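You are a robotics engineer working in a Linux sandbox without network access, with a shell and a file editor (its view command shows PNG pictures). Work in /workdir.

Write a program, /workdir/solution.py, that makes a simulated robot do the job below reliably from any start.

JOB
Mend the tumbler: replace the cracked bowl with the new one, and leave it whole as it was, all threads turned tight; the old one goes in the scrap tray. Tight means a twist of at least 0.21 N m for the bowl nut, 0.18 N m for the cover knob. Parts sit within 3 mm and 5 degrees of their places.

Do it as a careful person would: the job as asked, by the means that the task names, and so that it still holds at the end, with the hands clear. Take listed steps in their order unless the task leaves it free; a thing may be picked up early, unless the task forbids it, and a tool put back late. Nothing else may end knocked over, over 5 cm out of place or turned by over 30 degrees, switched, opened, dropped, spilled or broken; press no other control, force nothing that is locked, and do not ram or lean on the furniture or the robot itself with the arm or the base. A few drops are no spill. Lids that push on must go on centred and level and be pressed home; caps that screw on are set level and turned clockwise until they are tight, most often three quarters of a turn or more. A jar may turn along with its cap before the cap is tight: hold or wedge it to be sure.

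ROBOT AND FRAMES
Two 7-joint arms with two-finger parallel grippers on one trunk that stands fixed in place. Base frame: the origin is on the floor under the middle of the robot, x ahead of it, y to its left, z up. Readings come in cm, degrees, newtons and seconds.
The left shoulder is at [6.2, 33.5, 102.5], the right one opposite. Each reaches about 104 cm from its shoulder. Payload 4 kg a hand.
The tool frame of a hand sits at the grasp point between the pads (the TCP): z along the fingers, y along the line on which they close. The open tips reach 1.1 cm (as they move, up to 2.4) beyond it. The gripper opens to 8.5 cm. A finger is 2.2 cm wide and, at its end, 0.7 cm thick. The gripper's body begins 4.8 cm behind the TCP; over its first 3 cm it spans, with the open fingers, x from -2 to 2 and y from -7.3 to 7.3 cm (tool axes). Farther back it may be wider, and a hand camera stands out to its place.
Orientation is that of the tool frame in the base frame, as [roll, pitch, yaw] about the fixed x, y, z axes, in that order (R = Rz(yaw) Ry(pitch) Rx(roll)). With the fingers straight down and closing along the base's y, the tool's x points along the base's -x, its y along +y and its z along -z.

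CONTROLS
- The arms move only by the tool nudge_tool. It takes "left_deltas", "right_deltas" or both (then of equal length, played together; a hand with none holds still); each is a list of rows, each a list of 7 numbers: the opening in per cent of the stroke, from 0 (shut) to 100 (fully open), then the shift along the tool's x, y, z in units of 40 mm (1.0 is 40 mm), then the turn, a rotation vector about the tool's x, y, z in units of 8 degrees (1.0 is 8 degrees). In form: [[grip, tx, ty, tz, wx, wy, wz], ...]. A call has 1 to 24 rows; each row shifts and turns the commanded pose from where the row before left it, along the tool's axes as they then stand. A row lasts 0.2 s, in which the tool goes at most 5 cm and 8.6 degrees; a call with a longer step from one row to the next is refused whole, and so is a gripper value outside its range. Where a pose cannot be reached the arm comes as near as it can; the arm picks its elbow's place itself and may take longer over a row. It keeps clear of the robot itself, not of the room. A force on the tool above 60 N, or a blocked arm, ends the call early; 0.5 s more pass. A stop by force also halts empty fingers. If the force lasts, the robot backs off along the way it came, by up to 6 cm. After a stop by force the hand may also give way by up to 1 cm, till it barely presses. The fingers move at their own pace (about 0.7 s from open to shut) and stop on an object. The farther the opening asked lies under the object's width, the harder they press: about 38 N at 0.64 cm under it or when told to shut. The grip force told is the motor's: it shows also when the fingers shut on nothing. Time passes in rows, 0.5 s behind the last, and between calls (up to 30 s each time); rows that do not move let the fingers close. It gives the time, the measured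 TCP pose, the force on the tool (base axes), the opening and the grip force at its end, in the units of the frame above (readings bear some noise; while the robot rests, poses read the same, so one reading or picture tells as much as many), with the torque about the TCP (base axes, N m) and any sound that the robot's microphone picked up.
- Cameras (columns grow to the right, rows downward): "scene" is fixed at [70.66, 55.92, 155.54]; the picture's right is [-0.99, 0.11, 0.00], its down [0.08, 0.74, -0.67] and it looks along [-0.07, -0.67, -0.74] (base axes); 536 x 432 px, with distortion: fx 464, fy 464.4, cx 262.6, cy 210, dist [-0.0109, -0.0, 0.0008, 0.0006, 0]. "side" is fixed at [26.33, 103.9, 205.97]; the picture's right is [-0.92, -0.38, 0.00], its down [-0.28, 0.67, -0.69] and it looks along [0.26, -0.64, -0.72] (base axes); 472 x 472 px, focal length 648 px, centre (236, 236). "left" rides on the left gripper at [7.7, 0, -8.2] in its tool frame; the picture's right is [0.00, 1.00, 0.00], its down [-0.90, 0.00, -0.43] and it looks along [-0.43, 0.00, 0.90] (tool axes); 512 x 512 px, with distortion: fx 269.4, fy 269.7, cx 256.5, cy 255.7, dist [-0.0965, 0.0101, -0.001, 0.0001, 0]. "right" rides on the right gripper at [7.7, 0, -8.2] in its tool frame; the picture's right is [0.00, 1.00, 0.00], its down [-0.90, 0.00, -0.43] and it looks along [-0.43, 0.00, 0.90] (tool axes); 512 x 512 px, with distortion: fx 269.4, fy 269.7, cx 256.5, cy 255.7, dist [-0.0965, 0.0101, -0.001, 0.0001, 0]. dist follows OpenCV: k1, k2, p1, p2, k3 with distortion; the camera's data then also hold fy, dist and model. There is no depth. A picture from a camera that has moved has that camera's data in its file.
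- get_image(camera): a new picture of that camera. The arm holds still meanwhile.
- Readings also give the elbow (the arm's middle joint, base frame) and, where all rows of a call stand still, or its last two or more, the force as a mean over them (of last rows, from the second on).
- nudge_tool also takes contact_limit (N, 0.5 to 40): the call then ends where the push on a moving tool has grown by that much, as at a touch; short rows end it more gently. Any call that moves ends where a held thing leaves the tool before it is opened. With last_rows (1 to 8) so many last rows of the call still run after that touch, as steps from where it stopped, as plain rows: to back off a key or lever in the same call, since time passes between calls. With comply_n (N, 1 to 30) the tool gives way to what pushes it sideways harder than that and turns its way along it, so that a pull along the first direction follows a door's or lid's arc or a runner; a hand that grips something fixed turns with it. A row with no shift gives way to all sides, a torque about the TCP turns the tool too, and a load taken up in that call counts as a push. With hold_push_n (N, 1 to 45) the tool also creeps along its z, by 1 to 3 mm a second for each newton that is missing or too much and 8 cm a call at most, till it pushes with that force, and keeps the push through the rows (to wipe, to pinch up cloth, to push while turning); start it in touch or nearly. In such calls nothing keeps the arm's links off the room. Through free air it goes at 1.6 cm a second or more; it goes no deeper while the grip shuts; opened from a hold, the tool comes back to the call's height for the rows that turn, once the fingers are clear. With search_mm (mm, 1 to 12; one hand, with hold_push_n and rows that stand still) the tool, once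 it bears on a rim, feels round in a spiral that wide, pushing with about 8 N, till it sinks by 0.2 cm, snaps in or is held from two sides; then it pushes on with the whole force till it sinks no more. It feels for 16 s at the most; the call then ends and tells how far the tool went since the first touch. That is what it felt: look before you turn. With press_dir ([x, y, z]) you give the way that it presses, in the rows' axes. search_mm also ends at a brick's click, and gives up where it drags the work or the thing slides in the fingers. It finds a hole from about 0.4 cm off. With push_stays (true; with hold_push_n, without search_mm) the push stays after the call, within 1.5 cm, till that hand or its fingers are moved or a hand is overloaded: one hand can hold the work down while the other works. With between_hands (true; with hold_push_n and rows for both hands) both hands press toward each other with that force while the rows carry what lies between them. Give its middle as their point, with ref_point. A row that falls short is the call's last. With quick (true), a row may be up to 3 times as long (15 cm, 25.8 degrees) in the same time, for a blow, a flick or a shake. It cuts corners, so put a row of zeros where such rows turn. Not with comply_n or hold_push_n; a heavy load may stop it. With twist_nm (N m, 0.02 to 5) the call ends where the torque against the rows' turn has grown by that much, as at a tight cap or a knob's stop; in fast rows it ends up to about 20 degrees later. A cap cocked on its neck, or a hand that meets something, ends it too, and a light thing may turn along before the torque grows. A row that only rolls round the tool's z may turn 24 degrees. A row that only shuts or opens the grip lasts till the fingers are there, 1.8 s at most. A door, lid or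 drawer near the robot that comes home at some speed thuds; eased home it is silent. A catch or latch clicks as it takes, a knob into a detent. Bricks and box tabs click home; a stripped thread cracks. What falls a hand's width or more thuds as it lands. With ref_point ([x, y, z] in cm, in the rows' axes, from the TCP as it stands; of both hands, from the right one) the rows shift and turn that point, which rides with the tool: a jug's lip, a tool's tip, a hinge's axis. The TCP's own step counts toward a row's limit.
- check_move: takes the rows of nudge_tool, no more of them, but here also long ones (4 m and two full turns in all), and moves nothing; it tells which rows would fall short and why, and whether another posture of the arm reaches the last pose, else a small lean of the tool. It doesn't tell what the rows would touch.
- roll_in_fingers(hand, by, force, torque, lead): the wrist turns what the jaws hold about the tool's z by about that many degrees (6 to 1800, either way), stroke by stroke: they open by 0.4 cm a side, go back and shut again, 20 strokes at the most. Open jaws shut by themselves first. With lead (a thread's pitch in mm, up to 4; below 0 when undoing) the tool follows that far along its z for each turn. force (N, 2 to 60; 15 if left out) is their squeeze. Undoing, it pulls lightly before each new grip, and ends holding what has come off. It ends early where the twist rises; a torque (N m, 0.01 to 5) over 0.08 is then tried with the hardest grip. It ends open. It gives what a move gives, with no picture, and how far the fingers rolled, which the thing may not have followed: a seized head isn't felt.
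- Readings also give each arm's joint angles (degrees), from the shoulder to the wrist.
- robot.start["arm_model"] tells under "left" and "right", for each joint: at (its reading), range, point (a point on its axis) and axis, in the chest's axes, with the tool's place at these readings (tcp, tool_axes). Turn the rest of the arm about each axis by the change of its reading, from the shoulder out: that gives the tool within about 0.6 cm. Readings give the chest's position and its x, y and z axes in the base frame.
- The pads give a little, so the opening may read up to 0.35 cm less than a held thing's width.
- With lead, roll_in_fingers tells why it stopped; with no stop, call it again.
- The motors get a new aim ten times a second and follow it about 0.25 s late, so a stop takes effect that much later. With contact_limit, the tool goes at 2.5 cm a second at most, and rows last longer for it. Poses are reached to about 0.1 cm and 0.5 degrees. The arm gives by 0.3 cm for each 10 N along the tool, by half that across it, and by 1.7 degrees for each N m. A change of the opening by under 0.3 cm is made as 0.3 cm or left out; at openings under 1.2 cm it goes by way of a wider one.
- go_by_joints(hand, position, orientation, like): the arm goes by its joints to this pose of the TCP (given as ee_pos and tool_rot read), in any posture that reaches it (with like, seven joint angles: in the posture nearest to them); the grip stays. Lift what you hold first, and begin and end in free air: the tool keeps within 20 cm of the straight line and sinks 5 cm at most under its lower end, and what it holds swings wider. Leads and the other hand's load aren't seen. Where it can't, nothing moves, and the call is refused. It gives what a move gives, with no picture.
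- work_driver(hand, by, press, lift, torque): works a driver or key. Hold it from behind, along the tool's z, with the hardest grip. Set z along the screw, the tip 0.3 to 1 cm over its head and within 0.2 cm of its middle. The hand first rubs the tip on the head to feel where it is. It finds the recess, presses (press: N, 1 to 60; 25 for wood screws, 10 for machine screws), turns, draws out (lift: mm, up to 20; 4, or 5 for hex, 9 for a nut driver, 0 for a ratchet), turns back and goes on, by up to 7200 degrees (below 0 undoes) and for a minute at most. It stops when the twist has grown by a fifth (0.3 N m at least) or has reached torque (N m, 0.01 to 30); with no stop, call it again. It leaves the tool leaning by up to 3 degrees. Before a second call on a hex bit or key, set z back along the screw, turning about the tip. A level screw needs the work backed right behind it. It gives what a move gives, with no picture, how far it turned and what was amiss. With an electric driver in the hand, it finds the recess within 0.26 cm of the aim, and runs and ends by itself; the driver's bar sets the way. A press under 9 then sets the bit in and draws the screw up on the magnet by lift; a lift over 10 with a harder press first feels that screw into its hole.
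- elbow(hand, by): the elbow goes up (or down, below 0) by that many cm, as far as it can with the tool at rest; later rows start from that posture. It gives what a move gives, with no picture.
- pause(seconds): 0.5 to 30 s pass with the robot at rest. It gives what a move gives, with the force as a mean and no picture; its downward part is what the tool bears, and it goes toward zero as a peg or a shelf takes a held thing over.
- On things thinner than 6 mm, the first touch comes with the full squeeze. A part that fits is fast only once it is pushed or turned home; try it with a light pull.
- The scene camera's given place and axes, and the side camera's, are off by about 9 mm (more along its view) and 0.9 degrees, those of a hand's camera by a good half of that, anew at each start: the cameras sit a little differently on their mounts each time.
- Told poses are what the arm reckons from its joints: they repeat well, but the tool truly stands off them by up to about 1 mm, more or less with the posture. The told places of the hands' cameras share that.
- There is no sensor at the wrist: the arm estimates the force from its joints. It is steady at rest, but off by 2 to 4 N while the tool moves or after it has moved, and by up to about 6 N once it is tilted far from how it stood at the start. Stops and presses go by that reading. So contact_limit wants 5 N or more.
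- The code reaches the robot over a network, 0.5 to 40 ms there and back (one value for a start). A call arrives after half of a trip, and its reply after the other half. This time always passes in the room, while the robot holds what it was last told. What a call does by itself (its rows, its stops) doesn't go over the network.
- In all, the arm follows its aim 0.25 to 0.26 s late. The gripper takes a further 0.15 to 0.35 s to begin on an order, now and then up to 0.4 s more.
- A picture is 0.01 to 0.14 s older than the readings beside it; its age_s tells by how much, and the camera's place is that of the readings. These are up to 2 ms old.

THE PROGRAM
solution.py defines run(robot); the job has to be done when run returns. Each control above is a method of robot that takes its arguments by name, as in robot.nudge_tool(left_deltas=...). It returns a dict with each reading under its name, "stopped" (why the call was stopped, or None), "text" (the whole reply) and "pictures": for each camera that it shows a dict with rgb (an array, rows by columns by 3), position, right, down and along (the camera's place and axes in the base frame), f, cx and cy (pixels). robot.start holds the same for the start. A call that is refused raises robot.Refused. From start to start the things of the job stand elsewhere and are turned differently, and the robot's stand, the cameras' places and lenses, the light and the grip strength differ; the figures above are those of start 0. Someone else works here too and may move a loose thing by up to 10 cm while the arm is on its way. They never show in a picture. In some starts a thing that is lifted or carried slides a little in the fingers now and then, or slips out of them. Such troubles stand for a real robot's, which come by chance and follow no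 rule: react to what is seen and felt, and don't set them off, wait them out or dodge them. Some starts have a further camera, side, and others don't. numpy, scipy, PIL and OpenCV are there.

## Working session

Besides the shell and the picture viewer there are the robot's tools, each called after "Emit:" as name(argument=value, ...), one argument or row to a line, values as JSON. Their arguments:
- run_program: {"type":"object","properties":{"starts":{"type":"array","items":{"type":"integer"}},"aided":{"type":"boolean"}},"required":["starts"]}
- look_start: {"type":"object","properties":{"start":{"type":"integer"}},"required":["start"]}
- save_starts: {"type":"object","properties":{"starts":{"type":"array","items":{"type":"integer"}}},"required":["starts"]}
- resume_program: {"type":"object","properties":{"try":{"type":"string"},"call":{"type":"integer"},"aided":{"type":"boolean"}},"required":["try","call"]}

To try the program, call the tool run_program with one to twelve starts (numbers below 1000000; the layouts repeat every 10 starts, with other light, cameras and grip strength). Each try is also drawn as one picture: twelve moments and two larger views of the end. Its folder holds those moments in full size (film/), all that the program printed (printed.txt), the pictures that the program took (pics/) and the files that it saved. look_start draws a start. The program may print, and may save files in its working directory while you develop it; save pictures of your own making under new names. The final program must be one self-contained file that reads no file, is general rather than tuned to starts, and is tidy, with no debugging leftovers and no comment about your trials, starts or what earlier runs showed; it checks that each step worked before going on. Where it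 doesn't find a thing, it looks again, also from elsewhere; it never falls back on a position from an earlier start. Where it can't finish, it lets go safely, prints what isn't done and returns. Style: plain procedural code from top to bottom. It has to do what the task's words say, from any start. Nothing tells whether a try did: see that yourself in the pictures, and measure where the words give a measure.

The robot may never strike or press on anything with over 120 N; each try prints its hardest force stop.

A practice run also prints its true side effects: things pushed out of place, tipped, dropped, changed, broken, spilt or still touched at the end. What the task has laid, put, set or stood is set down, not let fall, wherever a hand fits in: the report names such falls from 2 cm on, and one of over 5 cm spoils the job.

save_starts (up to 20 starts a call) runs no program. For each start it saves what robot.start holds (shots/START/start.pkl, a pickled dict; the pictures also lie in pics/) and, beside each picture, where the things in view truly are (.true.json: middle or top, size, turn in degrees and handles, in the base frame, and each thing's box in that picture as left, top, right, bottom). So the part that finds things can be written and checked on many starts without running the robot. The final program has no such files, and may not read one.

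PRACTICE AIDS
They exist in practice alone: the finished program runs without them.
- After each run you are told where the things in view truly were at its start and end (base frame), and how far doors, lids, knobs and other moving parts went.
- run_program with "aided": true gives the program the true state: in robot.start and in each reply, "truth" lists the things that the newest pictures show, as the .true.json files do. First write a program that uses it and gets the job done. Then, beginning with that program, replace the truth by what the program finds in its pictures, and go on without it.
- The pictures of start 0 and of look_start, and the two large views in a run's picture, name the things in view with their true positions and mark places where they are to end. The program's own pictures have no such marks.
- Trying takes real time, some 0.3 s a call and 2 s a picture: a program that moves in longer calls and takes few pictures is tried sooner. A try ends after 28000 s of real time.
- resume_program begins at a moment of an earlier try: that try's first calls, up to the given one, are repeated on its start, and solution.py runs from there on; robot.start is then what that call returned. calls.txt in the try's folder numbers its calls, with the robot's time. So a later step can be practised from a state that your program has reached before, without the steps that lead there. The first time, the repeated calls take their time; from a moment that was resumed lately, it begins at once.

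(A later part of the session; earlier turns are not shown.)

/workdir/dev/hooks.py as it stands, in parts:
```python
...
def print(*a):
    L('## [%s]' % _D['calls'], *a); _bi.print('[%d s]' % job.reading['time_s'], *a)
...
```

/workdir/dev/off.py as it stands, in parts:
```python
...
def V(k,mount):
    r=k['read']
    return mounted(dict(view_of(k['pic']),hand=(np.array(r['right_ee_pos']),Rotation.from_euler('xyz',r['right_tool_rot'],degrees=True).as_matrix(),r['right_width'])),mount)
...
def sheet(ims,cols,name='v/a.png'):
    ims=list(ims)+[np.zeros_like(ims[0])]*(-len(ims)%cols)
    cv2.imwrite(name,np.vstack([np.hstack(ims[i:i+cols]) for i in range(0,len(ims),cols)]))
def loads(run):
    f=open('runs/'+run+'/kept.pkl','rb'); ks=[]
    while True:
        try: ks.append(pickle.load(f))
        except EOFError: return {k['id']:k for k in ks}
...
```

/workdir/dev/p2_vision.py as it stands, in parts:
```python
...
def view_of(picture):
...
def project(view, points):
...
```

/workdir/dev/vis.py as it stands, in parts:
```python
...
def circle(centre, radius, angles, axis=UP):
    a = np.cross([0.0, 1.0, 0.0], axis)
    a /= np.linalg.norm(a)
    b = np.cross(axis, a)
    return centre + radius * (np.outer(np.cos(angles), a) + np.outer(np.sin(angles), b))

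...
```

```bash
cd /workdir && sed -n 1,520p dev/p4_task.py
```

```text
# ---------------------------------------------------------------- threads

def regrip(name, turn, rise=0.0):
    """Opens, rolls to this turn, and takes the threaded part again, which stands this far over its seat."""
    set_opening(AJAR)
    roll_to(turn)
    job.idle_torques.append(job.reading['right_wrist_torque'][2])
    tool = facing(job.axis, 0, turn)
    go(grasp_point(name, job.axis + (PARTS[name]['seat'] + rise) * UP, tool), tool, within=0.3)
    shut_on(name)


def comes_free(name):
    """Tries with two light pulls whether the gripped part is off its thread; if it is, the hand holds it."""
    z = tool_pose()[0][2]
    for rise in (0.1, 0.35):
        feel_to(job.aim[0][2] + 0.3, pace=0.15, force=7)
        if tool_pose()[0][2] < z + rise:
            return False
    tcp, tool = tool_pose()
    take_hold(name, tcp - grasp_point(name, np.zeros(3), tool))
    roll_to(0)
    return True


def unscrew(name, rise):
    """Turns the part, which stands this far over its seat, off its thread, and ends holding it."""
    lead = THREAD_PITCH * STROKE / 360
    for _ in range(14):
        regrip(name, -STROKE / 2, rise)
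        roll_to(STROKE / 2, follow_thread=True)
        rise = min(rise + lead, THREAD_LENGTH)
        if rise + lead > THREAD_LENGTH and comes_free(name):
            return
    raise Setback(f'the {name} does not come off its thread')


def felt_twist():
    """The torque about the upright, in N m, that turns the hand back, less what is read with empty fingers."""
    return job.reading['right_wrist_torque'][2] - np.mean(job.idle_torques[-16:])


def tighten(name):
    """Turns on in small steps till their mean twist is well over the one needed. Tells whether it came to that.

    The pads slip on the part at a twist that the thread bears, so it cannot be overdone.
    """
    regrip(name, 90)
    twists = []
    while len(twists) < 4 or (np.mean(twists[-8:]) > 0.12 and len(twists) < 24):
        roll_to(hand_turn() - 8)
        twists.append(felt_twist())
        if len(twists) >= 12 and min(np.mean(twists[-8:]), np.mean(twists[-4:])) > PARTS[name]['twist'] + 0.04:
            print(f'The {name} is tight: {np.mean(twists[-8:]):.2f} N m.')
            return True
    return False


def screw_on(name):
    """Turns the gripped part, which bears on the top of its thread, down till it is tight."""
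    for stroke in range(16):
        ran_free = roll_to(-STROKE / 2, follow_thread=True, twist_nm=0.25) and felt_twist() < 0.18
        if not ran_free and tighten(name):
            return
        if stroke == 1 and comes_free(name):
            raise Setback(f'the {name} did not catch its thread')
        regrip(name, STROKE / 2)
    raise Setback(f'the {name} does not get tight')


# ---------------------------------------------------------------- the steps of the job

def find_tumbler(name):
    """Brings both arms to their stations, finds the tumbler by its cover, and calibrates the camera on it."""
    reading = job.reading
    steps = rows_between(np.array(reading['left_ee_pos']), orientation(reading['left_tool_rot']),
                         WATCH[0], orientation(WATCH[1]), 4.0)
    job.robot.nudge_tool(left_deltas=as_deltas(steps[:24], 100))
    if job.axis is not None:
        withdraw()
    set_opening(OPEN)
    views = [survey()]
    level = TABLE_HEIGHT + PARTS[name]['seat']
    poses = [match(views[0], name, upright(place), 1.0, AT_ANY_HEIGHT) for place in circles(views[0], name, level, level)]
    poses = [pose for pose in poses if pose is not None]
    if not poses:
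        raise Setback('the tumbler is not to be seen')
    job.axis = at_height(poses[0], TABLE_HEIGHT)
    heading = facing(job.axis)
    for out, aside, height, tilt, turn in ((-5, 0, 27, 30, 0), (-5, -4, 26, 0, 140), (-5, 4, 26, 0, 45),
                                           (-2, -4, 25, 0, -50), (0, 0, 25, 0, -145), (0, 0, 25, 0, 0)):
        go(job.axis + heading @ [out, aside, -height], facing(job.axis, tilt, turn))
        views.append(look())
    mount, place = calibrate(views, at_height(job.axis, level))
    if min(support(mounted(view, mount), name, upright(place)) for view in views) < 0.5:
        raise Setback('the views of the cover do not agree')
    job.mount, job.table = mount, place[2] - PARTS[name]['seat']
    job.axis = job.lost_at = at_height(place, job.table)


def lift_off(name, pose):
    """Takes the part that is on the rod into the hand."""
    rise = pose[2] - job.table - PARTS[name]['seat']
    rise *= rise > 0.3
    place = job.axis + (PARTS[name]['seat'] + rise) * UP
    job.tilt = PARTS[name]['tilt']
    reach_round(name, place, facing(job.axis, job.tilt))
    if 'twist' in PARTS[name] and rise < THREAD_LENGTH + 0.5:
        unscrew(name, min(rise, THREAD_LENGTH))
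    else:
        shut_on(name)
        take_hold(name, place)


def tip_over(name, pose):
    """Takes a small part that lies on its side or upside down, and lays it down nearly a quarter turn further on."""
    job.spot = free_spot(name, tilts=[TIP_FROM, TIP_TO])
    tilt, tool = approach(name, pose)
    reach_round(name, pose[:3], tool)
    shut_on(name)
    take_hold(name, pose[:3])
    job.tilt = max(tilt, TIP_FROM)
    carry_to(job.spot)
    job.tilt = min(tilt + TIP_TO - TIP_FROM, TIP_TO)
    job.hold = -grasp_point(name, np.zeros(3), facing(job.spot, job.tilt)) @ facing(job.spot, job.tilt)
    lay_down()


def pick_up(name):
    """Finds the part where it lies and takes it into the hand. Tells whether it is held as usual."""
    pose = locate(name)
    bowl = bowl_round(pose) if is_small(name) else None
    if bowl in job.stack:
        for part in job.stack[:0:-1]:
            set_aside(part)
        job.lost_at = job.places[bowl]
        raise Setback(f'the {name} lay in the {bowl}, which had to come off the rod')
    for _ in range(4):
        if lean_of(pose) > 80:
            tip_over(name, pose)
            pose = locate(name)
    if lean_of(pose) > 80:
        raise Setback(f'the {name} does not come to lie the right way up')
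    level = min(bench_levels(), key=lambda z: abs(z - pose[2]))
    lies_flat = abs(pose[2] - level) < 0.25 and lean_of(pose) < 3
    if lies_flat:
        pose = upright(at_height(pose, level))
    job.tilt, tool = approach(name, pose)
    reach_round(name, pose[:3], tool, axes_of(pose)[:, 2])
    shut_on(name)
    take_hold(name, pose[:3])
    if lean_of(pose) > 3:
        carry_to(pose[:3])
    return lies_flat and job.tilt == PARTS[name]['tilt']


def set_aside(name):
    """Takes the part off the tumbler, or up from where it fell, and lays it down, unless that has been done."""
    if name in job.places:
        return
    map_bench()
    job.spot = choose_spot(name)
    pose = on_rod(name)
    if pose is not None:
        lift_off(name, pose)
    elif name in job.stack:
        raise Setback(f'the {name} is not to be seen on the tumbler')
    else:
        pick_up(name)
    lay_down()


def scrap(name):
    """Sees to it that the old bowl stands in the tray."""
    set_aside(name)
    for _ in range(3):
        map_bench()
        job.spot = choose_spot(name)
        pose = locate(name)
        if apart(pose, job.spot) < 3 and pose[2] < job.spot[2] + 0.6:
            return
        pick_up(name)
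        lay_down()
    raise Setback(f'the {name} does not stay in the tray')


def slide_onto_rod(name):
    """Lowers the held part down the rod onto its seat or its thread. Where it bears on the tip, it feels round."""
    taken = seen_hold()
    if apart(taken, job.hold) > 0.3:
        raise Setback(f'the {name} does not sit squarely in the fingers')
    carry_to(job.axis, within=EXACTLY)
    seat = job.table + PARTS[name]['seat'] + (THREAD_LENGTH if 'twist' in PARTS[name] else 0)
    for probe in range(8):
        above = lower_onto(seat)
        if above < -0.45:
            break
        if above < 0.45 or (above < PARTS[name]['headroom'] and np.linalg.norm(seen_hold() - taken) > 0.2):
            job.held, job.lost_at = None, job.axis
            return
        feel_to(tool_pose()[0][2] + 0.6)
        aside = 0.12 * min(probe, 1) * np.array([np.cos(2.4 * probe), np.sin(2.4 * probe), 0])
        tool = facing(job.axis, job.tilt)
        go(at_height(job.axis + aside - tool @ job.hold, job.aim[0][2]), tool, within=EXACTLY)
    raise Setback(f'the {name} did not go down onto its seat')


def put_on(name):
    """Puts the part in its place on the tumbler, tightens it if it has a thread, and checks how it sits."""
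    set_aside(name)
    for part in ASSEMBLY[:ASSEMBLY.index(name)]:
        if part not in job.stack:
            put_on(part)
    find_rod()
    job.spot = job.places[name]
    if not pick_up(name):
        job.spot = free_spot(name)
        raise Setback(f'the {name} lay awkwardly and is laid down afresh')
    job.spot = held_place()
    slide_onto_rod(name)
    if 'twist' in PARTS[name]:
        screw_on(name)
    let_go()
    job.stack.append(name)
    pose = on_rod(name)
    if pose is None or abs(pose[2] - job.table - PARTS[name]['seat']) > 0.3 or apart(pose, job.axis) > 0.3:
        job.stack.remove(name)
        raise Setback(f'the {name} does not sit in its place')
    if name == 'nut':
        job.axis = at_height(pose, job.table)


def free_the_hand():
    """Lays down what the hand holds, and opens it."""
    for _ in range(4):
        if job.held:
            try:
                lay_down()
            except (Setback, job.robot.Refused) as reason:
                print(f'Setback: {reason}.')
    if job.held:
        lower_onto(job.table)
        job.lost_at = held_place()
    let_go()


def persist(step, name):
    """Does a step, beginning it again after a setback. Tells whether it was done."""
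    for job.attempt in range(8):
        try:
            step(name)
            return True
        except (Setback, job.robot.Refused) as reason:
            print(f'Setback: {reason}.')
            free_the_hand()
    return False


STEPS = [(find_tumbler, 'cover', 'find the tumbler'),
         (set_aside, 'knob', 'unscrew the knob'),
         (set_aside, 'cover', 'take off the cover'),
         (set_aside, 'nut', 'unscrew the nut'),
         (set_aside, 'washer', 'take off the washer'),
         (set_aside, 'old bowl', 'take off the cracked bowl'),
         (scrap, 'old bowl', 'put the cracked bowl in the tray'),
         (put_on, 'new bowl', 'put on the new bowl'),
         (put_on, 'washer', 'put on the washer'),
         (put_on, 'nut', 'screw the nut tight'),
         (put_on, 'cover', 'put on the cover'),
         (put_on, 'knob', 'screw the knob tight'),
         (scrap, 'old bowl', 'check that the cracked bowl is still in the tray')]


def begin(robot):
    vars(job).update(robot=robot, reading=robot.start, opening=100, attempt=0, idle_torques=[],
                     table=TABLE_HEIGHT, axis=None, tray=None, board=None, places={}, obstacles=[],
                     held=None, hold=None, tilt=0, spot=None, fallen=None, lost_at=None,
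                     stack=['base', 'old bowl', 'washer', 'nut', 'cover', 'knob'])
    tcp, tool = job.aim = tool_pose()
    told = view_of(robot.start['pictures']['right'])
    job.mount = np.r_[(told['at'] - tcp) @ tool, Rotation.from_matrix(tool.T @ told['axes']).as_rotvec()]


def run(robot):
    begin(robot)
    for index, (step, name, _) in enumerate(STEPS):
        if not persist(step, name):
            print('Not done: ' + '; '.join(words for _, _, words in STEPS[index:]) + '.')
            break
    else:
        print('The tumbler is mended and the cracked bowl is in the tray.')
    if job.axis is not None:
        persist(lambda _: withdraw(), None)
```

```bash
cd /workdir && ls && ls runs 2>/dev/null | tail -30; cat dev/hooks.py; cat dev/lg.py; cat dev/off.py; cat dev/x_drop.py; cat dev/build.sh; cat dev/mkres.py
```

```text
__pycache__
dev
pics
runs
shots
solution.py
start0
v
010_start21
010_start22
010_start23
011_start22
011_start24
011_start25
011_start26
011_start27
011_start28
011_start29
011_start30
011_start31
011_start32
011_start33
011_start34
012_start22
012_start33
012_start35
012_start36
013_start36
013_start37
013_start38
013_start39
014_start38
015_start37
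016_start36
017_start30
017_start31
017_start34
017_start35


# ================================================================ DEV HOOKS
import pickle as _pk, os as _os, time as _time, traceback as _tb, builtins as _bi
np.set_printoptions(precision=3, suppress=True, linewidth=200)
_log = open('log.txt', 'w')
_D = dict(calls=0, truth=None, kept=[], n=0)
_NAMES = {'base': 'vibratory tumbler base', 'old bowl': 'cracked bowl', 'new bowl': 'new bowl', 'washer': 'spacer washer', 'nut': 'bowl nut', 'cover': 'tumbler cover', 'knob': 'cover knob', 'tray': 'scrap tray'}
def L(*a):
    _log.write(' '.join(str(x) for x in a) + '\n'); _log.flush()
def print(*a):
    L('## [%s]' % _D['calls'], *a); _bi.print('[%d s]' % job.reading['time_s'], *a)
def _true(name):
    for x in _D['truth'] or []:
        if x['name'] == _NAMES[name] and ('centre' in x or 'top' in x):
            return np.r_[x['top'], 0] if 'top' in x else np.r_[x['centre'][:2], x['foot_top_z'][0], x['tilt']]
class _Spy:
    def __init__(s, r): s.r = r; s.start = r.start; s.Refused = r.Refused
    def __getattr__(s, name):
        f = getattr(s.r, name)
        def g(**kw):
            _D['calls'] += 1
            if job.reading['time_s'] > _D.get('cap', 1400): raise SystemExit('dev cap')
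            try:
                r = _D['drop'](f, kw) if name == 'nudge_tool' and job.held and 'drop' in _D else f(**kw)
            except Exception as e:
                L('   REFUSED', name, e); raise
            if name == 'get_image':
                t = r.get('truth'); _D['truth'] = t.get('things', t) if isinstance(t, dict) else t
                _D['pic'] = r['pictures'][kw['camera']]
            elif name == 'pause':
                L('   . %d pause T %s F %s' % (_D['calls'], r['right_wrist_torque'], r['right_wrist_force']))
            else:
                rows = kw.get('right_deltas')
                what = '%s x%d g%s %s' % ('n', len(rows), rows[0][0], np.round(np.sum(rows, 0)[1:] * [4, 4, 4, 8, 8, 8], 2).tolist()) if rows else name
                lim = {k: v for k, v in kw.items() if k in ('contact_limit', 'twist_nm', 'hold_push_n', 'search_mm', 'comply_n')}
                snd = [l for l in r['text'].split('\n') if 'sound' in l.lower() or 'hear' in l.lower() or 'microph' in l.lower()]
                _D['j1'] = max(_D.get('j1', 0), abs(r['right_joint angles'][2]))
                L('   . %d %s %s t%.0f p%s r%s F%s T%s w%s %s %s' % (_D['calls'], what, lim or '', r['time_s'], r['right_ee_pos'], r['right_tool_rot'], r['right_wrist_force'], r['right_wrist_torque'][2], r['right_width'], ('STOP ' + str(r['stopped'])[:150]) if r['stopped'] else '', snd or ''))
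            return r
        return g
_look = look
def look(camera='right'):
    v = _look(camera)
    _D['n'] += 1
    v['id'] = _D['n']
    tag = '/'.join(f.name for f in _tb.extract_stack()[-4:-1])
    L('  pic %d (call %d) %s' % (v['id'], _D['calls'], tag))
    _pk.dump(dict(id=v['id'], tag=tag, step=_D.get('step'), pic=_D['pic'], read={k: x for k, x in job.reading.items() if k not in ('pictures', 'truth', 'text')}, truth=_D['truth'], mount=job.mount, table=job.table, camera=camera, held=job.held, hold=job.hold), open('kept.pkl', 'ab'))
    return v
def _err(name, pose):
    t = _true(name)
    return '' if t is None else ('err %s' % (pose[:3] - t[:3]).round(2) if pose is not None else 'true %s' % t[:3]) + (' ttilt %s' % t[3] if t[3] else '')
_match = match
def match(view, name, place, span, leeway=AT_KNOWN_HEIGHT, **kw):
    pose = _match(view, name, place, span, leeway, **kw)
    if pose is not None or not (kw or place[3:5].any()):
        L('    match', name, 'pic', view.get('id'), 'near', np.round(place[:3], 2), '->', None if pose is None else '%s sup %.2f' % (pose.round(3), support(view, name, pose)), _err(name, pose))
    return pose
_tri = triangulate
def triangulate(above, aslant, name, seen):
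    pose = _tri(above, aslant, name, seen)
    L('  TRI', name, None if pose is None else '%s sup %.2f %.2f' % (pose.round(3), support(above, name, pose), support(aslant, name, pose)), _err(name, pose), 'axis', job.axis[:2], 'base', _true('base'))
    return pose
_hp = seen_hold
def seen_hold():
    p = _hp(); t = _true(job.held); tcp, tool = tool_pose()
    L('  HELD', job.held, (p - job.hold).round(2), 'true', None if t is None else ((t[:3] - tcp) @ tool - job.hold).round(2))
    return p
_lt = lower_onto
def lower_onto(z, **kw):
    r = _lt(z, **kw); L('  LOWER', job.held, 'onto %.2f above %.2f' % (z, r)); return r
_sg = sight
def sight(view, name, *a):
    pose = _sg(view, name, *a)
    L('  SIGHT', name, 'pic', view.get('id'), None if pose is None else '%s sup %.2f' % (pose.round(2), support(view, name, pose)), _err(name, pose)); return pose
_ft = find_tray
def find_tray(view):
    p = _ft(view); L('  TRAY', p, _err('tray', p)); return p
_ftw = felt_twist
def felt_twist():
    r = _ftw(); L('  TWIST %.3f yaw %s' % (r, job.reading['right_tool_rot'][2])); return r
_play = play
def play(steps, **limits):
    r = _play(steps, **limits)
    e = tool_pose()[0] - job.aim[0]
    _D.setdefault('aimerr', []).append(np.r_[e, job.opening])
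    if np.linalg.norm(e) > 0.2 or (r and 'commanded pose' in job.reading['text']): L('  AIM off', e.round(2), 'commanded pose' in job.reading['text'])
    return r
_persist = persist
def persist(step, name):
    _D['step'] = '%s %s' % (step.__name__, name)
    L('STEP', _D['step'], 'call', _D['calls'], 't', job.reading['time_s'], 'cpu %.0f j3 %.0f' % (_time.process_time(), _D.pop('j1', 0)), 'axis', job.axis, 'table', job.table, 'mount', job.mount)
    _pk.dump({k: v for k, v in vars(job).items() if k not in ('robot', 'reading')}, open('state_%d.pkl' % _D['calls'], 'wb'))
    return _persist(step, name)
_run = run
def run(robot):
    try:
        _run(_Spy(robot))
        e = np.array(_D['aimerr']); e = e[e[:, 3] > 30]; L('AIMERR', e.mean(0), e.std(0))
    except SystemExit:
        L('## dev cap')
    except Exception:
        L(_tb.format_exc()); raise
import sys,re
run,a,b=sys.argv[1],int(sys.argv[2]),int(sys.argv[3])
nop=len(sys.argv)>4
cur=0
for l in open(f'runs/{run}/log.txt'):
    m=re.match(r'   \. (\d+) ',l)
    if m: cur=int(m.group(1))
    if a<=cur<=b:
        if ' pause ' in l: continue
        l=l.strip().replace(', ',',').replace("'contact_limit': ",'cl').replace("'twist_nm': ",'tw').replace('-0.0,','0,').replace('0.0,','0,')
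        l=re.sub(r' +',' ',l)
        if nop and (l.startswith('match') or l.startswith('AIM') or l.startswith('pic')): continue
        print(l[:190])
import pickle,time,sys
exec(open('dev/p1_head.py').read()); exec(open('dev/p2_vision.py').read())
np.set_printoptions(precision=3, suppress=True, linewidth=200)
job.table=74.0
def load(run): return {k['tag']: k for k in pickle.load(open(run + '/kept.pkl', 'rb'))}
NAMES={'base':'vibratory tumbler base','old bowl':'cracked bowl','new bowl':'new bowl','washer':'spacer washer','nut':'bowl nut','cover':'tumbler cover','knob':'cover knob','tray':'scrap tray'}
def true(k,name):
    for x in k['truth']:
        if x['name']==NAMES[name]:
            return np.array(x['top'],float) if 'top' in x else np.r_[x['centre'][:2],x['foot_top_z'][0]]
M0=np.r_[7.7,0,-8.23,Rotation.from_euler('zyx',[90,-25.5,0],degrees=True).as_rotvec()]
def V(k,mount):
    r=k['read']
    return mounted(dict(view_of(k['pic']),hand=(np.array(r['right_ee_pos']),Rotation.from_euler('xyz',r['right_tool_rot'],degrees=True).as_matrix(),r['right_width'])),mount)
def draw(view,name,pose,half=None,sc=3):
    im=view['rgb'][...,::-1].clip(0,255); im=(255*(im/255)**0.7).astype(np.uint8)
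    pts,n,seen=outline(view,name,pose); px=project(view,pts)
    like=edge_likeness(view,px[None],n)[0]
    c=(px.max(0)+px.min(0))/2; half=half or (px.max(0)-px.min(0)).max()*0.75
    s=200/half
    A=np.array([[s,0,200-s*c[0]],[0,s,200-s*c[1]]])
    out=cv2.warpAffine(im,A,(400,400),flags=cv2.INTER_CUBIC)
    for p,se,l in zip(px,seen,like):
        q=A@np.r_[p,1]
        cv2.circle(out,(int(round(q[0])),int(round(q[1]))),1,(255,0,0) if not se else (0,255,0) if l>0.3 else (0,0,255),-1)
    return out
def sheet(ims,cols,name='v/a.png'):
    ims=list(ims)+[np.zeros_like(ims[0])]*(-len(ims)%cols)
    cv2.imwrite(name,np.vstack([np.hstack(ims[i:i+cols]) for i in range(0,len(ims),cols)]))
def loads(run):
    f=open('runs/'+run+'/kept.pkl','rb'); ks=[]
    while True:
        try: ks.append(pickle.load(f))
        except EOFError: return {k['id']:k for k in ks}
def crop(k,name,half=2.6,gamma=0.7):
    v=V(k,k['mount']); p=[np.array(x['centre'],float) for x in k['truth'] if x['name']==NAMES[name]]
    if not p: return np.zeros((300,300,3),np.uint8)
    p=p[0]; im=k['pic']['rgb'][...,::-1].astype(float); im=(255*(im/255)**gamma).astype(np.uint8)
    c=project(v,p); s=150/(270*half/np.linalg.norm(v['at']-p))
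    o=cv2.warpAffine(im,np.array([[s,0,150-s*c[0]],[0,s,150-s*c[1]]]),(300,300),flags=cv2.INTER_CUBIC)
    cv2.putText(o,str(k['id']),(3,14),0,0.5,(0,0,255)); return o

# dev only: lets go of the held part at a random moment, to exercise the recovery
_D['cap'] = 2300
def _drop(f, kw):
    plan = _D.get('plan')
    rows = kw['right_deltas']
    if not plan or rows[0][0] != SHUT:
        return f(**kw)
    tcp, tool = job.aim
    for k, row in enumerate(rows):
        step = np.array(row[1:]) * [4, 4, 4, 8, 8, 8]
        before = apart(tcp, job.axis)
        tcp, tool = tcp + tool @ step[:3], tool @ Rotation.from_rotvec(step[3:], degrees=True).as_matrix()
        plan['rows'] -= 1
        if plan['rows'] <= 0 or (before - plan['r']) * (apart(tcp, job.axis) - plan['r']) < 0:
            _D['plan'] = None
            k0 = max(k - 1, 0)
            new = rows[:k0] + [[45] + x[1:] for x in (rows[k0:k0 + 3] + [[0] * 7] * 3)[:3]]
            f(**dict(kw, right_deltas=new[:24]))
            r = f(right_deltas=[[SHUT, 0, 0, 0, 0, 0, 0]]); _D['calls'] += 1
            t = job.robot.get_image(camera='scene')
            L('DROP', job.held, 'at', (tcp + tool @ job.hold - job.axis).round(1), 'r %.1f' % apart(tcp, job.axis), 'w', r['right_width'], '->', [(np.round(np.array(x['centre']) - job.axis, 1).tolist(), x['tilt']) for x in _D['truth'] if x['name'] == _NAMES[job.held]])
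            return dict(r, stopped='emulated')
    return f(**kw)
_D['drop'] = _drop
_th = take_hold
def take_hold(name, place):
    _th(name, place)
    rng = _D.setdefault('rng', np.random.default_rng(int(abs(job.axis[0]) * 1000)))
    _D['plan'] = None
    if job.attempt == 0 and not _D['step'].startswith('scrap'):
        near = rng.random() < NEAR
        _D['plan'] = dict(rows=999, r=rng.uniform(0.5, 17)) if near else dict(rows=int(rng.integers(3, 60)), r=-1)
NEAR = 0.4
#!/bin/bash
# build.sh [dev] [extra]
cd /workdir
cat dev/p1_head.py dev/p2_vision.py dev/p3_motion.py dev/p4_task.py > solution.py
if [ "$1" = dev ]; then cat dev/hooks.py $2 >> solution.py; fi
python3 -m py_compile solution.py && wc -l solution.py
# mkres.py run:statecall:call:first:last[:fallen] ... -> dev/x_resume.py
import sys,pickle,zlib,base64,re,numpy as np
table={}
for a in sys.argv[1:]:
    run,sc,call,first,last,*f=a.split(':')
    st=pickle.load(open(f'runs/{run}/state_{sc}.pkl','rb')); st.pop('room',None)
    if st.get('board') is not None: st['board']=st['board'].astype(np.float16)
    if f:
        st['fallen']=f[0]; st['stack']=[p for p in st['stack'] if p!=f[0]]; st['places'].pop(f[0],None)
    t=float([l.split()[1] for l in open(f'runs/{run}/calls.txt') if l.split()[0]==call][0])
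    table[t]=(st,int(first),int(last))
blob=base64.b64encode(zlib.compress(pickle.dumps(table))).decode()
open('dev/x_resume.py','w').write('''
import zlib as _z, base64 as _b
_TAB=_pk.loads(_z.decompress(_b.b64decode(%r)))
def _run(robot):
    t=min(_TAB,key=lambda x:abs(x-robot.start['time_s'])); st,first,last=_TAB[t]
    vars(job).update(st); job.robot=robot; job.reading=robot.start; job.aim=tool_pose(); job.opening=0; job.held=None
    if job.board is not None: job.board=job.board.astype(np.float32)
    if job.fallen: job.lost_at=at_height(job.aim[0],job.table)
    _D['cap']=t+CAP; _D['calls']=0
    set_opening(OPEN)
    if 'BEFORE' in globals(): BEFORE()
    for step,name,_ in STEPS[first:last+1]:
        if not persist(step,name): print('FAILED',name); break
    withdraw()
CAP=700
'''%blob)
```

```bash
cd /workdir && python3 dev/lg.py 017_start30 280 420 x | grep -v '^\. ' | head -60; grep -n "DROP\|##" runs/017_start30/log.txt | cut -c1-200 | head -40
```

```text
STEP set_aside washer call 280 t 615.9 cpu 33 j3 72 axis [ 68.391 -13.713 73.945] table 73.94526867689585 mount [ 8.309 0.345 -8.593 -0.34 -0.344 1.538]
SIGHT new bowl pic 44 [ 63.6 -35.2 74.91 0. 0. 0. ] sup 0.98 err [0.1 0. 0.01]
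TRAY [63.2 13.8 74.345] err [ 0.1 -0.3 -0.05]
SIGHT old bowl pic 45 [ 68.39 -13.65 83.43 0. 0. 0. ] sup 0.92 err [-0.01 -0.05 -0.07]
TRI washer [ 68.359 -13.722 88.868 0. 0. 0. ] sup 0.90 0.90 err [-0.04 -0.12 -0.23] axis [ 68.391 -13.713] base [ 68.4 -13.6 74. 0. ]
DROP washer at [ -2.2 -10.6 21.7] r 10.9 w 1.73 -> [([-2.1,-12.5,0.5],0)]
## [295] Setback: the washer slipped out of the fingers.
SIGHT new bowl pic 47 [ 63.63 -35.24 74.96 0. -0. 0. ] sup 0.97 err [ 0.13 -0.04 0.06]
TRAY [63.4 14. 74.345] err [ 0.3 -0.1 -0.05]
SIGHT old bowl pic 48 [ 68.37 -13.68 83.45 -0. -0. 0. ] sup 0.91 err [-0.03 0.02 -0.05]
TRI washer [ 68.449 -13.667 88.486 0. 0. 0. ] sup 0.73 0.76 axis [ 68.391 -13.713] base [ 68.4 -13.6 74. 0. ]
SIGHT washer pic 50 [ 66.31 -26.21 73.93 -0. 0. 0. ] sup 0.94 err [ 0.01 -0.01 -0.07]
TRI washer None axis [ 68.391 -13.713] base [ 68.4 -13.6 74. 0. ]
SIGHT washer pic 52 [ 66.3 -26.12 73.8 -0. 0. 0. ] sup 0.84 err [-0. 0.08 -0.2 ]
SIGHT washer pic 53 [ 66.28 -26.2 73.97 0. -0. 0. ] sup 0.79 err [-0.02 -0. -0.03]
TRI washer None axis [ 68.391 -13.713] base [ 68.4 -13.6 74. 0. ]
SIGHT washer pic 55 [ 66.63 -26.33 73.26 -0. 0. 0. ] sup 1.00 err [ 0.33 -0.13 -0.74]
SIGHT washer pic 56 [ 66.27 -26.12 73.75 -0. -0. 0. ] sup 0.69 err [-0.03 0.08 -0.25]
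TRI washer None axis [ 68.391 -13.713] base [ 68.4 -13.6 74. 0. ]
SIGHT washer pic 58 [ 66.38 -26.58 72.39 0. -0. 0. ] sup 0.78 err [ 0.08 -0.38 -1.61]
SIGHT washer pic 59 [ 66.34 -26.18 74.46 -0. 0. 0. ] sup 0.85 err [0.04 0.02 0.46]
TRI washer None axis [ 68.391 -13.713] base [ 68.4 -13.6 74. 0. ]
SIGHT washer pic 61 None
SIGHT washer pic 62 None true [ 66.3 -26.2 74. ]
SIGHT washer pic 63 None true [ 66.3 -26.2 74. ]
SIGHT washer pic 64 None
SIGHT washer pic 65 [ 85.89 -32.09 73.95 -1.57 0.08 0. ] sup 0.16
SIGHT washer pic 66 None true [ 66.3 -26.2 74. ]
SIGHT washer pic 67 None
## [365] Setback: the washer is nowhere to be seen.
SIGHT new bowl pic 68 [ 63.53 -35.23 74.88 0. 0. 0. ] sup 0.98 err [ 0.03 -0.03 -0.02]
TRAY [63.2 13.8 74.345] err [ 0.1 -0.3 -0.05]
SIGHT old bowl pic 69 [ 68.42 -13.71 83.44 -0. -0. 0. ] sup 0.95 err [ 0.02 -0.01 -0.06]
TRI washer [ 68.46 -13.752 88.494 0. 0. 0. ] sup 0.86 0.69 err [ 2.16 12.45 14.49] axis [ 68.391 -13.713] base [ 68.4 -13.6 74. 0. ]
SIGHT washer pic 71 [ 66.35 -26.29 74.24 -0. 0. 0. ] sup 0.87 err [ 0.05 -0.09 0.24]
TRI washer None axis [ 68.391 -13.713] base [ 68.4 -13.6 74. 0. ]
SIGHT washer pic 73 [ 66.36 -26.25 73.57 -0. 0. 0. ] sup 0.77 err [ 0.06 -0.05 -0.43]
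SIGHT washer pic 74 [ 66.34 -26.34 73.33 -0. -0. 0. ] sup 0.83 err [ 0.04 -0.14 -0.67]
TRI washer None axis [ 68.391 -13.713] base [ 68.4 -13.6 74. 0. ]
SIGHT washer pic 76 [ 66.56 -26.37 73.38 -0. 0. 0. ] sup 1.00 err [ 0.26 -0.17 -0.62]
SIGHT washer pic 77 [ 66.39 -26.28 74.19 0. -0. 0. ] sup 0.91 err [ 0.09 -0.08 0.19]
TRI washer None axis [ 68.391 -13.713] base [ 68.4 -13.6 74. 0. ]
SIGHT washer pic 79 [ 66.45 -26.18 74.47 -0. -0. 0. ] sup 0.88 err [0.15 0.02 0.47]
SIGHT washer pic 80 [ 66.37 -26.25 74.3 -0. -0. 0. ] sup 0.91 err [ 0.07 -0.05 0.3 ]
TRI washer None axis [ 68.391 -13.713] base [ 68.4 -13.6 74. 0. ]
SIGHT washer pic 82 None
SIGHT washer pic 83 None
SIGHT washer pic 84 None true [ 66.3 -26.2 74. ]
SIGHT washer pic 85 None
SIGHT washer pic 86 None
95:DROP knob at [  2.9 -16.5  21.7] r 16.7 w 1.73 -> [([9.3, -10.9, 1.0], 180)]
97:## [68] Setback: the knob slipped out of the fingers.
140:## [91] Setback: the fingers met something above the knob.
263:DROP cover at [ 0.6 -8.2 21.7] r 8.2 w 1.63 -> [([0.3, -5.7, 17.8], 37)]
265:## [178] Setback: the cover slipped out of the fingers.
375:DROP nut at [-11.4 -52.3   8.1] r 53.5 w 1.73 -> [([-11.0, -52.3, 0.8], 0)]
377:## [256] Setback: the nut slipped out of the fingers.
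436:DROP washer at [ -2.2 -10.6  21.7] r 10.9 w 1.73 -> [([-2.1, -12.5, 0.5], 0)]
438:## [295] Setback: the washer slipped out of the fingers.
561:## [365] Setback: the washer is nowhere to be seen.
671:## [423] Setback: the washer is nowhere to be seen.
794:## [487] Setback: the arm fell short of its aim.
892:## [543] Setback: the arm fell short of its aim.
1009:## [605] Setback: the washer is nowhere to be seen.
1131:## [673] Setback: the washer is nowhere to be seen.
1237:## [731] Setback: the washer is nowhere to be seen.
1238:## [731] Not done: take off the washer; take off the cracked bowl; put the cracked bowl in the tray; put on the new bowl; put on the washer; screw the nut tight; put on the cover; screw the knob 
```

```bash
cd /workdir && python3 dev/lg.py 017_start30 306 322 | cut -c1-170; cat > /tmp/a.py <<'E'
exec(open('dev/off.py').read())
K=loads('017_start30')
ims=[]
for i in (50,51,53,54):
    im=K[i]['pic']['rgb'][...,::-1].copy(); v=V(K[i],K[i]['mount'])
    p=project(v,np.array([66.3,-26.2,74.9])); cv2.circle(im,(int(p[0]),int(p[1])),22,(0,0,255),1); ims.append(im)
sheet(ims,2)
E
python3 /tmp/a.py
```

```text
. 306 n x8 g55 [-20.58,4.39,0,0,0,11.38] t658 p[59.4,-32.84,99.14] r[179.9,-0.5,46.5] F[2.4,1.6,0.9] T-0.03 w4.72
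pic 50 (call 307) locate/examine/look_down
match washer pic 50 near [ 65.38 -27. 73.95] -> [ 66.305 -26.21 73.928 -0. 0. 0. ] sup 0.94 err [ 0.01 -0.01 -0.07]
SIGHT washer pic 50 [ 66.31 -26.21 73.93 -0. 0. 0. ] sup 0.94 err [ 0.01 -0.01 -0.07]
. 308 n x2 g55 [0,0,0,0,0,45.48] t659 p[59.4,-32.75,99.15] r[-179.9,-0.1,0.5] F[2.3,-0.1,0.5] T0.13 w4.72
. 309 n x15 g55 [-0.81,-8.0,0,0,0,113.88] t662 p[66.33,-26.15,99.18] r[-179.7,-0.1,-113.0] F[0.5,0,0.3] T0.11 w4.72
. 310 n x24 g55 [0,0,11.72,0,0,0.0] {cl6} t668 p[66.39,-26.18,87.39] r[-179.7,0,-112.9] F[2.0,-0.4,1.3] T0.32 w4.72
. 311 n x14 g55 [0,0,6.83,0,0,0.0] {cl6} t671 p[66.35,-26.17,82.11] r[-179.6,0.5,-112.7] F[2.3,0.4,2.2] T0.24 w4.72 STOP stopped in row 13 (right hand): the force on the 
pic 51 (call 312) pick_up/locate/examine
TRI washer None axis [ 68.391 -13.713] base [ 68.4 -13.6 74. 0. ]
. 313 n x24 g55 [-0.1,-0.08,-11.95,0,0,0.0] {cl12} t676 p[66.3,-26.22,94.16] r[-179.8,-0.1,-112.8] F[1.9,3.5,-0.3] T-0.13 w4.72
. 314 n x10 g55 [-0.04,-0.03,-4.98,0,0,0.0] {cl12} t679 p[66.3,-26.22,99.09] r[-179.9,-0.2,-112.8] F[1.5,0.7,-0.4] T-0.08 w4.72
. 315 n x6 g55 [0,0,0,0,0,-119.65] t681 p[66.33,-26.22,99.15] r[179.8,0,6.8] F[2.8,0.5,0.0] T0.09 w4.72
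. 316 n x6 g55 [-10.7,-1.21,-2.87,8.74,23.31,-39.49] t683 p[55.39,-29.62,100.11] r[179.9,-24.4,46.8] F[0.9,-0.5,-0.2] T0.16 w4.72
pic 52 (call 317) pick_up/locate/look_down
match washer pic 52 near [ 65.38 -27. 73.95] -> [ 66.3 -26.119 73.8 -0. 0. 0. ] sup 0.84 err [-0. 0.08 -0.2 ]
SIGHT washer pic 52 [ 66.3 -26.12 73.8 -0. 0. 0. ] sup 0.84 err [-0. 0.08 -0.2 ]
. 318 n x4 g55 [1.32,5.19,1.3,-0.02,-25.0,0.1] t684 p[60.34,-32.06,99.2] r[-179.7,0.3,46.8] F[0.8,2.3,0.5] T0.15 w4.72
pic 53 (call 319) locate/examine/look_down
match washer pic 53 near [ 66.3 -26.12 73.8 ] -> [ 66.284 -26.201 73.965 0. -0. 0. ] sup 0.79 err [-0.02 -0. -0.03]
SIGHT washer pic 53 [ 66.28 -26.2 73.97 0. -0. 0. ] sup 0.79 err [-0.02 -0. -0.03]
. 320 n x2 g55 [0,0,0,0,0,45.37] t685 p[60.28,-32.03,99.18] r[179.8,0.6,1.5] F[0.8,0.7,-0.4] T0.09 w4.72
. 321 n x15 g55 [-0.75,-6.9,0,0,0,114.7] t689 p[66.23,-26.23,99.09] r[179.5,-0.4,-113.5] F[1.2,-0.7,1.7] T0.09 w4.72
. 322 n x24 g55 [0,0,11.7,0,0,0.0] {cl6} t694 p[66.13,-26.33,87.29] r[179.5,-0.4,-113.3] F[1.3,-0.3,1.0] T0.13 w4.72
```

View /workdir/v/a.png

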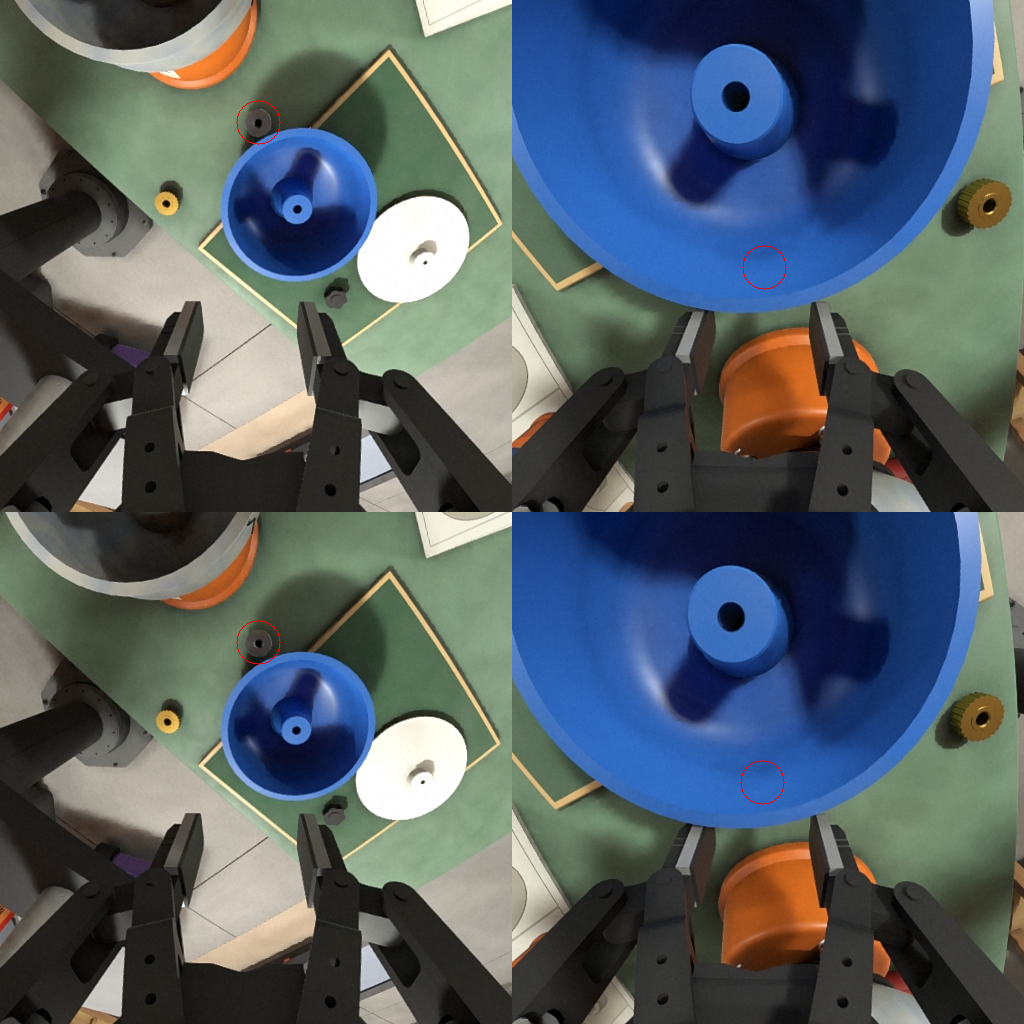

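```bash
cd /workdir && cat > /tmp/a.py <<'E'
exec(open('dev/off.py').read())
K=loads('017_start30')
for x in K[50]['truth']+K[47]['truth']:
    print({k:v for k,v in x.items() if k not in('box',)})
E
python3 /tmp/a.py | sort -u | cut -c1-260; ls runs/017_start35 runs/017_start35/film; python3 dev/lg.py 017_start35 322 350 x | cut -c1-170
```

```text
{'name': 'bowl nut', 'centre': [51.9, -25.0, 74.7], 'size': [3.0, 3.0, 1.4], 'yaw': 3.0, 'tilt': 0, 'foot_top_z': [74.0, 75.4]}
{'name': 'cover knob', 'centre': [59.0, -50.0, 75.8], 'size': [3.0, 3.0, 1.8], 'yaw': -81.0, 'tilt': 0, 'foot_top_z': [74.9, 76.6]}
{'name': 'cracked bowl', 'centre': [68.4, -13.7, 87.0], 'size': [15.3, 15.3, 7.0], 'yaw': -85.0, 'tilt': 0, 'foot_top_z': [83.5, 90.5]}
{'name': 'new bowl', 'centre': [63.5, -35.2, 78.4], 'size': [15.3, 15.3, 7.0], 'yaw': -175.0, 'tilt': 0, 'foot_top_z': [74.9, 81.9]}
{'name': 'scrap tray', 'top': [63.1, 14.1, 74.4], 'size': [20.0, 20.0], 'yaw': -96.0}
{'name': 'spacer washer', 'centre': [66.3, -26.2, 74.4], 'size': [3.0, 3.0, 0.9], 'yaw': -89.0, 'tilt': 0, 'foot_top_z': [74.0, 74.9]}
{'name': 'tumbler cover', 'centre': [70.9, -52.1, 76.7], 'size': [15.6, 15.6, 3.6], 'yaw': -177.0, 'tilt': 0, 'foot_top_z': [74.9, 78.5]}
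{'name': 'tumbler parts board', 'centre': [66.6, -44.8, 74.4], 'size': [28.0, 32.0, 0.9], 'yaw': -87.0, 'tilt': 0, 'foot_top_z': [74.0, 74.9]}
{'name': 'vibratory tumbler base', 'centre': [68.4, -13.6, 84.3], 'size': [14.0, 14.0, 20.6], 'yaw': -85.0, 'tilt': 0, 'foot_top_z': [74.0, 94.6]}
runs/017_start35:
calls.txt
film
film.png
kept.pkl
log.txt
pics
printed.txt
solution.py
state_0.pkl
state_126.pkl
state_162.pkl
state_17.pkl
state_373.pkl
state_501.pkl

runs/017_start35/film:
00_0s.png
01_48s.png
02_87s.png
03_128s.png
04_187s.png
05_278s.png
06_340s.png
07_477s.png
08_633s.png
09_784s.png
10_903s.png
11_1011s.png
. 322 n x4 g55 [0.37,0,1.75,0,0,0.0] {cl7} t698 p[66.65,-30.75,76.36] r[-179.9,11.9,-57.4] F[-1.3,-0.4,1.9] T0.06 w4.63
. 323 n x1 g20 [0,0,0,0,0,0.0] t700 p[66.66,-30.78,76.56] r[-179.9,11.7,-57.5] F[-1.5,-1.0,5.1] T0.19 w3.0
. 324 n x24 g20 [-2.47,0,-11.63,0,0,0.0] {cl12} t706 p[66.6,-30.77,88.13] r[-179.9,11.8,-57.5] F[-0.9,-0.4,-2.0] T0.08 w3.0
. 325 n x21 g20 [-2.16,0,-10.18,0,0,0.0] {cl12} t710 p[66.68,-30.8,98.38] r[-179.9,11.8,-57.5] F[-0.1,0.8,0.0] T0.02 w3.0
. 326 n x2 g20 [3.22,2.84,-0.68,-0.46,0,-2.14] t711 p[66.09,-35.08,98.39] r[-180,12.1,-55.0] F[-0.6,0.1,-0.7] T0.15 w3.0
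. 327 n x14 g20 [25.75,29.78,7.0,-4.01,0,-18.87] t714 p[61.67,-67.55,87.97] r[179.8,11.7,-38.7] F[-0.7,0.5,-0.4] T0.17 w3.0
. 328 n x2 g20 [3.25,4.7,0.88,-0.4,-0.29,-2.85] t715 p[61.54,-67.9,87.74] r[179.9,11.7,-38.7] F[-0.5,0.4,-0.9] T-0.07 w3.0
. 329 n x2 g20 [3.09,4.34,0.67,-0.5,-0.3,-2.85] t716 p[61.48,-68.22,87.67] r[179.9,11.5,-38.2] F[-0.2,1.5,-0.7] T0.04 w3.0
. 330 n x2 g20 [2.91,4.07,0.65,-0.39,-0.5,-2.37] t717 p[61.37,-68.4,87.61] r[179.9,11.5,-38.2] F[-0.3,1.7,-0.6] T0.1 w3.0
## [330] Setback: the arm fell short of its aim.
. 331 n x2 g20 [2.87,3.86,0.59,-0.39,-0.5,-2.37] t718 p[61.27,-68.68,87.48] r[179.9,11.4,-38.2] F[-0.6,0.7,-0.6] T0.04 w3.0
. 332 n x2 g20 [2.75,3.58,0.49,-0.39,-0.6,-2.37] t719 p[61.21,-68.95,87.47] r[179.9,11.2,-37.7] F[-1.5,0.7,-1.0] T0.01 w3.0
. 333 n x2 g20 [2.62,3.35,0.51,-0.29,-0.8,-1.88] t720 p[61.17,-69.11,87.31] r[179.9,11.2,-37.7] F[-0.7,1.4,-0.2] T0.06 w3.0
. 334 n x2 g20 [2.52,3.2,0.37,-0.29,-0.8,-1.88] t720 p[61.07,-69.39,87.29] r[179.9,11.0,-37.7] F[-0.1,1.1,-0.4] T0.07 w3.0
## [334] Setback: the arm fell short of its aim.
. 335 n x2 g20 [2.43,2.91,0.37,-0.28,-1.0,-1.88] t721 p[61.04,-69.52,87.27] r[179.9,11.0,-37.7] F[-0.1,1.2,0.0] T0.14 w3.0
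. 336 n x2 g20 [2.37,2.79,0.36,-0.28,-1.0,-1.88] t722 p[61.0,-69.69,87.17] r[-179.6,10.9,-37.1] F[-0.6,1.2,-1.0] T0.31 w3.0
. 337 n x2 g20 [2.26,2.65,0.27,-0.66,-1.1,-1.29] t723 p[60.89,-69.91,87.04] r[-179.6,10.9,-37.1] F[-0.6,0.7,-0.2] T0.15 w3.0
. 338 n x2 g20 [2.19,2.41,0.15,-0.66,-1.1,-1.29] t724 p[60.84,-70.04,87.03] r[-179.6,10.8,-37.1] F[-0.9,0.4,-0.3] T0.16 w3.0
## [338] Setback: the arm fell short of its aim.
. 339 n x2 g20 [2.15,2.27,0.15,-0.66,-1.2,-1.29] t724 p[60.81,-70.19,87.01] r[-179.6,10.7,-37.1] F[-1.0,0.5,-0.9] T0.28 w3.0
. 340 n x1 g20 [2.09,2.12,0.15,-0.66,-1.3,-1.29] t726 p[60.74,-70.36,86.95] r[-179.6,10.7,-37.1] F[-1.0,0.2,-1.3] T0.32 w3.0
. 341 n x1 g20 [2.04,1.95,0.1,-0.66,-1.3,-1.29] t727 p[60.73,-70.53,86.88] r[-179.9,10.5,-36.9] F[-1.2,-0.7,-1.6] T0.15 w3.0
. 342 n x1 g20 [1.93,1.81,0.07,-0.32,-1.5,-1.09] t728 p[60.69,-70.66,86.78] r[-179.9,10.5,-36.9] F[-0.7,-0.1,-1.2] T0.14 w3.0
## [342] Setback: the arm fell short of its aim.
. 343 n x1 g20 [1.86,1.68,-0.02,-0.32,-1.5,-1.09] t729 p[60.65,-70.86,86.76] r[-179.9,10.3,-36.8] F[-0.6,0.5,-1.0] T0.2 w3.0
. 344 n x1 g20 [1.77,1.5,-0.02,-0.3,-1.7,-1.0] t730 p[60.56,-70.97,86.73] r[-179.9,10.4,-36.8] F[-0.3,0.9,-1.1] T0.15 w3.0
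. 345 n x1 g20 [1.77,1.36,-0.05,-0.3,-1.6,-1.0] t730 p[60.6,-71.03,86.68] r[-179.9,10.3,-36.8] F[-0.6,1.0,-0.6] T0.13 w3.0
. 346 n x1 g20 [1.69,1.33,-0.08,-0.3,-1.7,-1.0] t731 p[60.51,-71.07,86.66] r[-179.9,10.3,-36.8] F[-0.1,0.9,-0.7] T0.1 w3.0
## [346] Setback: the arm fell short of its aim.
. 347 n x24 g20 [1.06,0.01,5.85,0,0,0.0] {cl6} t737 p[60.49,-71.05,80.84] r[-179.9,10.4,-36.3] F[-0.3,1.0,0.2] T0.29 w3.0
. 348 n x18 g20 [0.8,0.01,4.39,0,0,0.0] {cl6} t741 p[60.45,-71.06,76.59] r[-179.9,10.4,-36.3] F[-0.1,0,2.6] T0.06 w3.0
LOWER nut onto 74.08 above -0.37
. 349 n x1 g55 [0,0,0,0,0,0.0] t742 p[60.43,-71.04,76.4] r[-179.9,10.4,-36.3] F[0.2,-0.2,0.4] T-0.02 w4.68
. 350 n x4 g55 [-1.76,-0.02,-9.66,0,0,0.0] t743 p[60.41,-71.01,86.36] r[-179.9,10.2,-36.3] F[-0.7,-1.0,-0.8] T-0.01 w4.68
```

```bash
cd /workdir && cat > /tmp/a.py <<'E'
exec(open('dev/off.py').read())
K=loads('017_start30')
k=K[47]; v=V(k,k['mount']); ax=np.array([68.4,-13.6,74.0])
def show(k,ax,prof,half):
    v=V(k,k['mount']) if k['camera']=='right' else view_of(k['pic'])
    c=project(v,ax+[0,0,prof[-1][1]/2]); s=400/(270*half/np.linalg.norm(v['at']-ax))
    A=np.array([[s,0,400-s*c[0]],[0,s,400-s*c[1]]])
    o=cv2.warpAffine(k['pic']['rgb'][...,::-1].copy(),A,(800,800),flags=cv2.INTER_CUBIC)
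    for r,z in prof:
        a=np.linspace(0,6.28,90); p=project(v,ax+np.c_[r*np.cos(a),r*np.sin(a),z+0*a])
        for q in np.c_[p,np.ones(90)]@A.T: cv2.circle(o,(int(q[0]),int(q[1])),1,(0,255,255),-1)
    return o
for i,k in K.items():
    if i<48: print(i,k['tag'],k['read']['right_ee_pos'],k['read']['right_tool_rot']) if 'survey' in k['tag'] else None
sheet([show(K[47],ax,[(7,0),(7,1.2),(6.2,1.2),(5.6,9.5),(7.8,16.5)],16),show(K[47],np.array([63.5,-35.2,74.9]),[(5,0),(6.8,2.5),(7.8,7)],12)],2)
E
python3 /tmp/a.py; ls start0/pics
```

```text
1 persist/find_tumbler/survey [42.04, -26.98, 123.99] [179.9, -40.0, 0.2]
8 set_aside/map_bench/survey [42.01, -26.99, 124.0] [-179.9, -40.0, -0.1]
11 set_aside/map_bench/survey [41.99, -23.02, 124.0] [-179.9, -39.9, 0.0]
17 set_aside/map_bench/survey [42.04, -31.0, 123.94] [180.0, -40.0, 0.0]
28 set_aside/map_bench/survey [42.03, -26.99, 124.03] [179.9, -40.0, 0.2]
31 set_aside/map_bench/survey [41.96, -23.06, 123.99] [-179.9, -39.9, -0.2]
36 set_aside/map_bench/survey [42.04, -27.05, 123.94] [180.0, -40.0, 0.0]
39 set_aside/map_bench/survey [42.06, -23.0, 123.95] [179.9, -40.1, 0.1]
44 set_aside/map_bench/survey [41.96, -26.97, 124.0] [-179.7, -40.0, -0.3]
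47 set_aside/map_bench/survey [42.03, -22.98, 123.99] [180.0, -39.9, -0.2]
000_left.json
000_left.png
000_right.json
000_right.png
000_scene.json
000_scene.png
000_side.json
000_side.png
```

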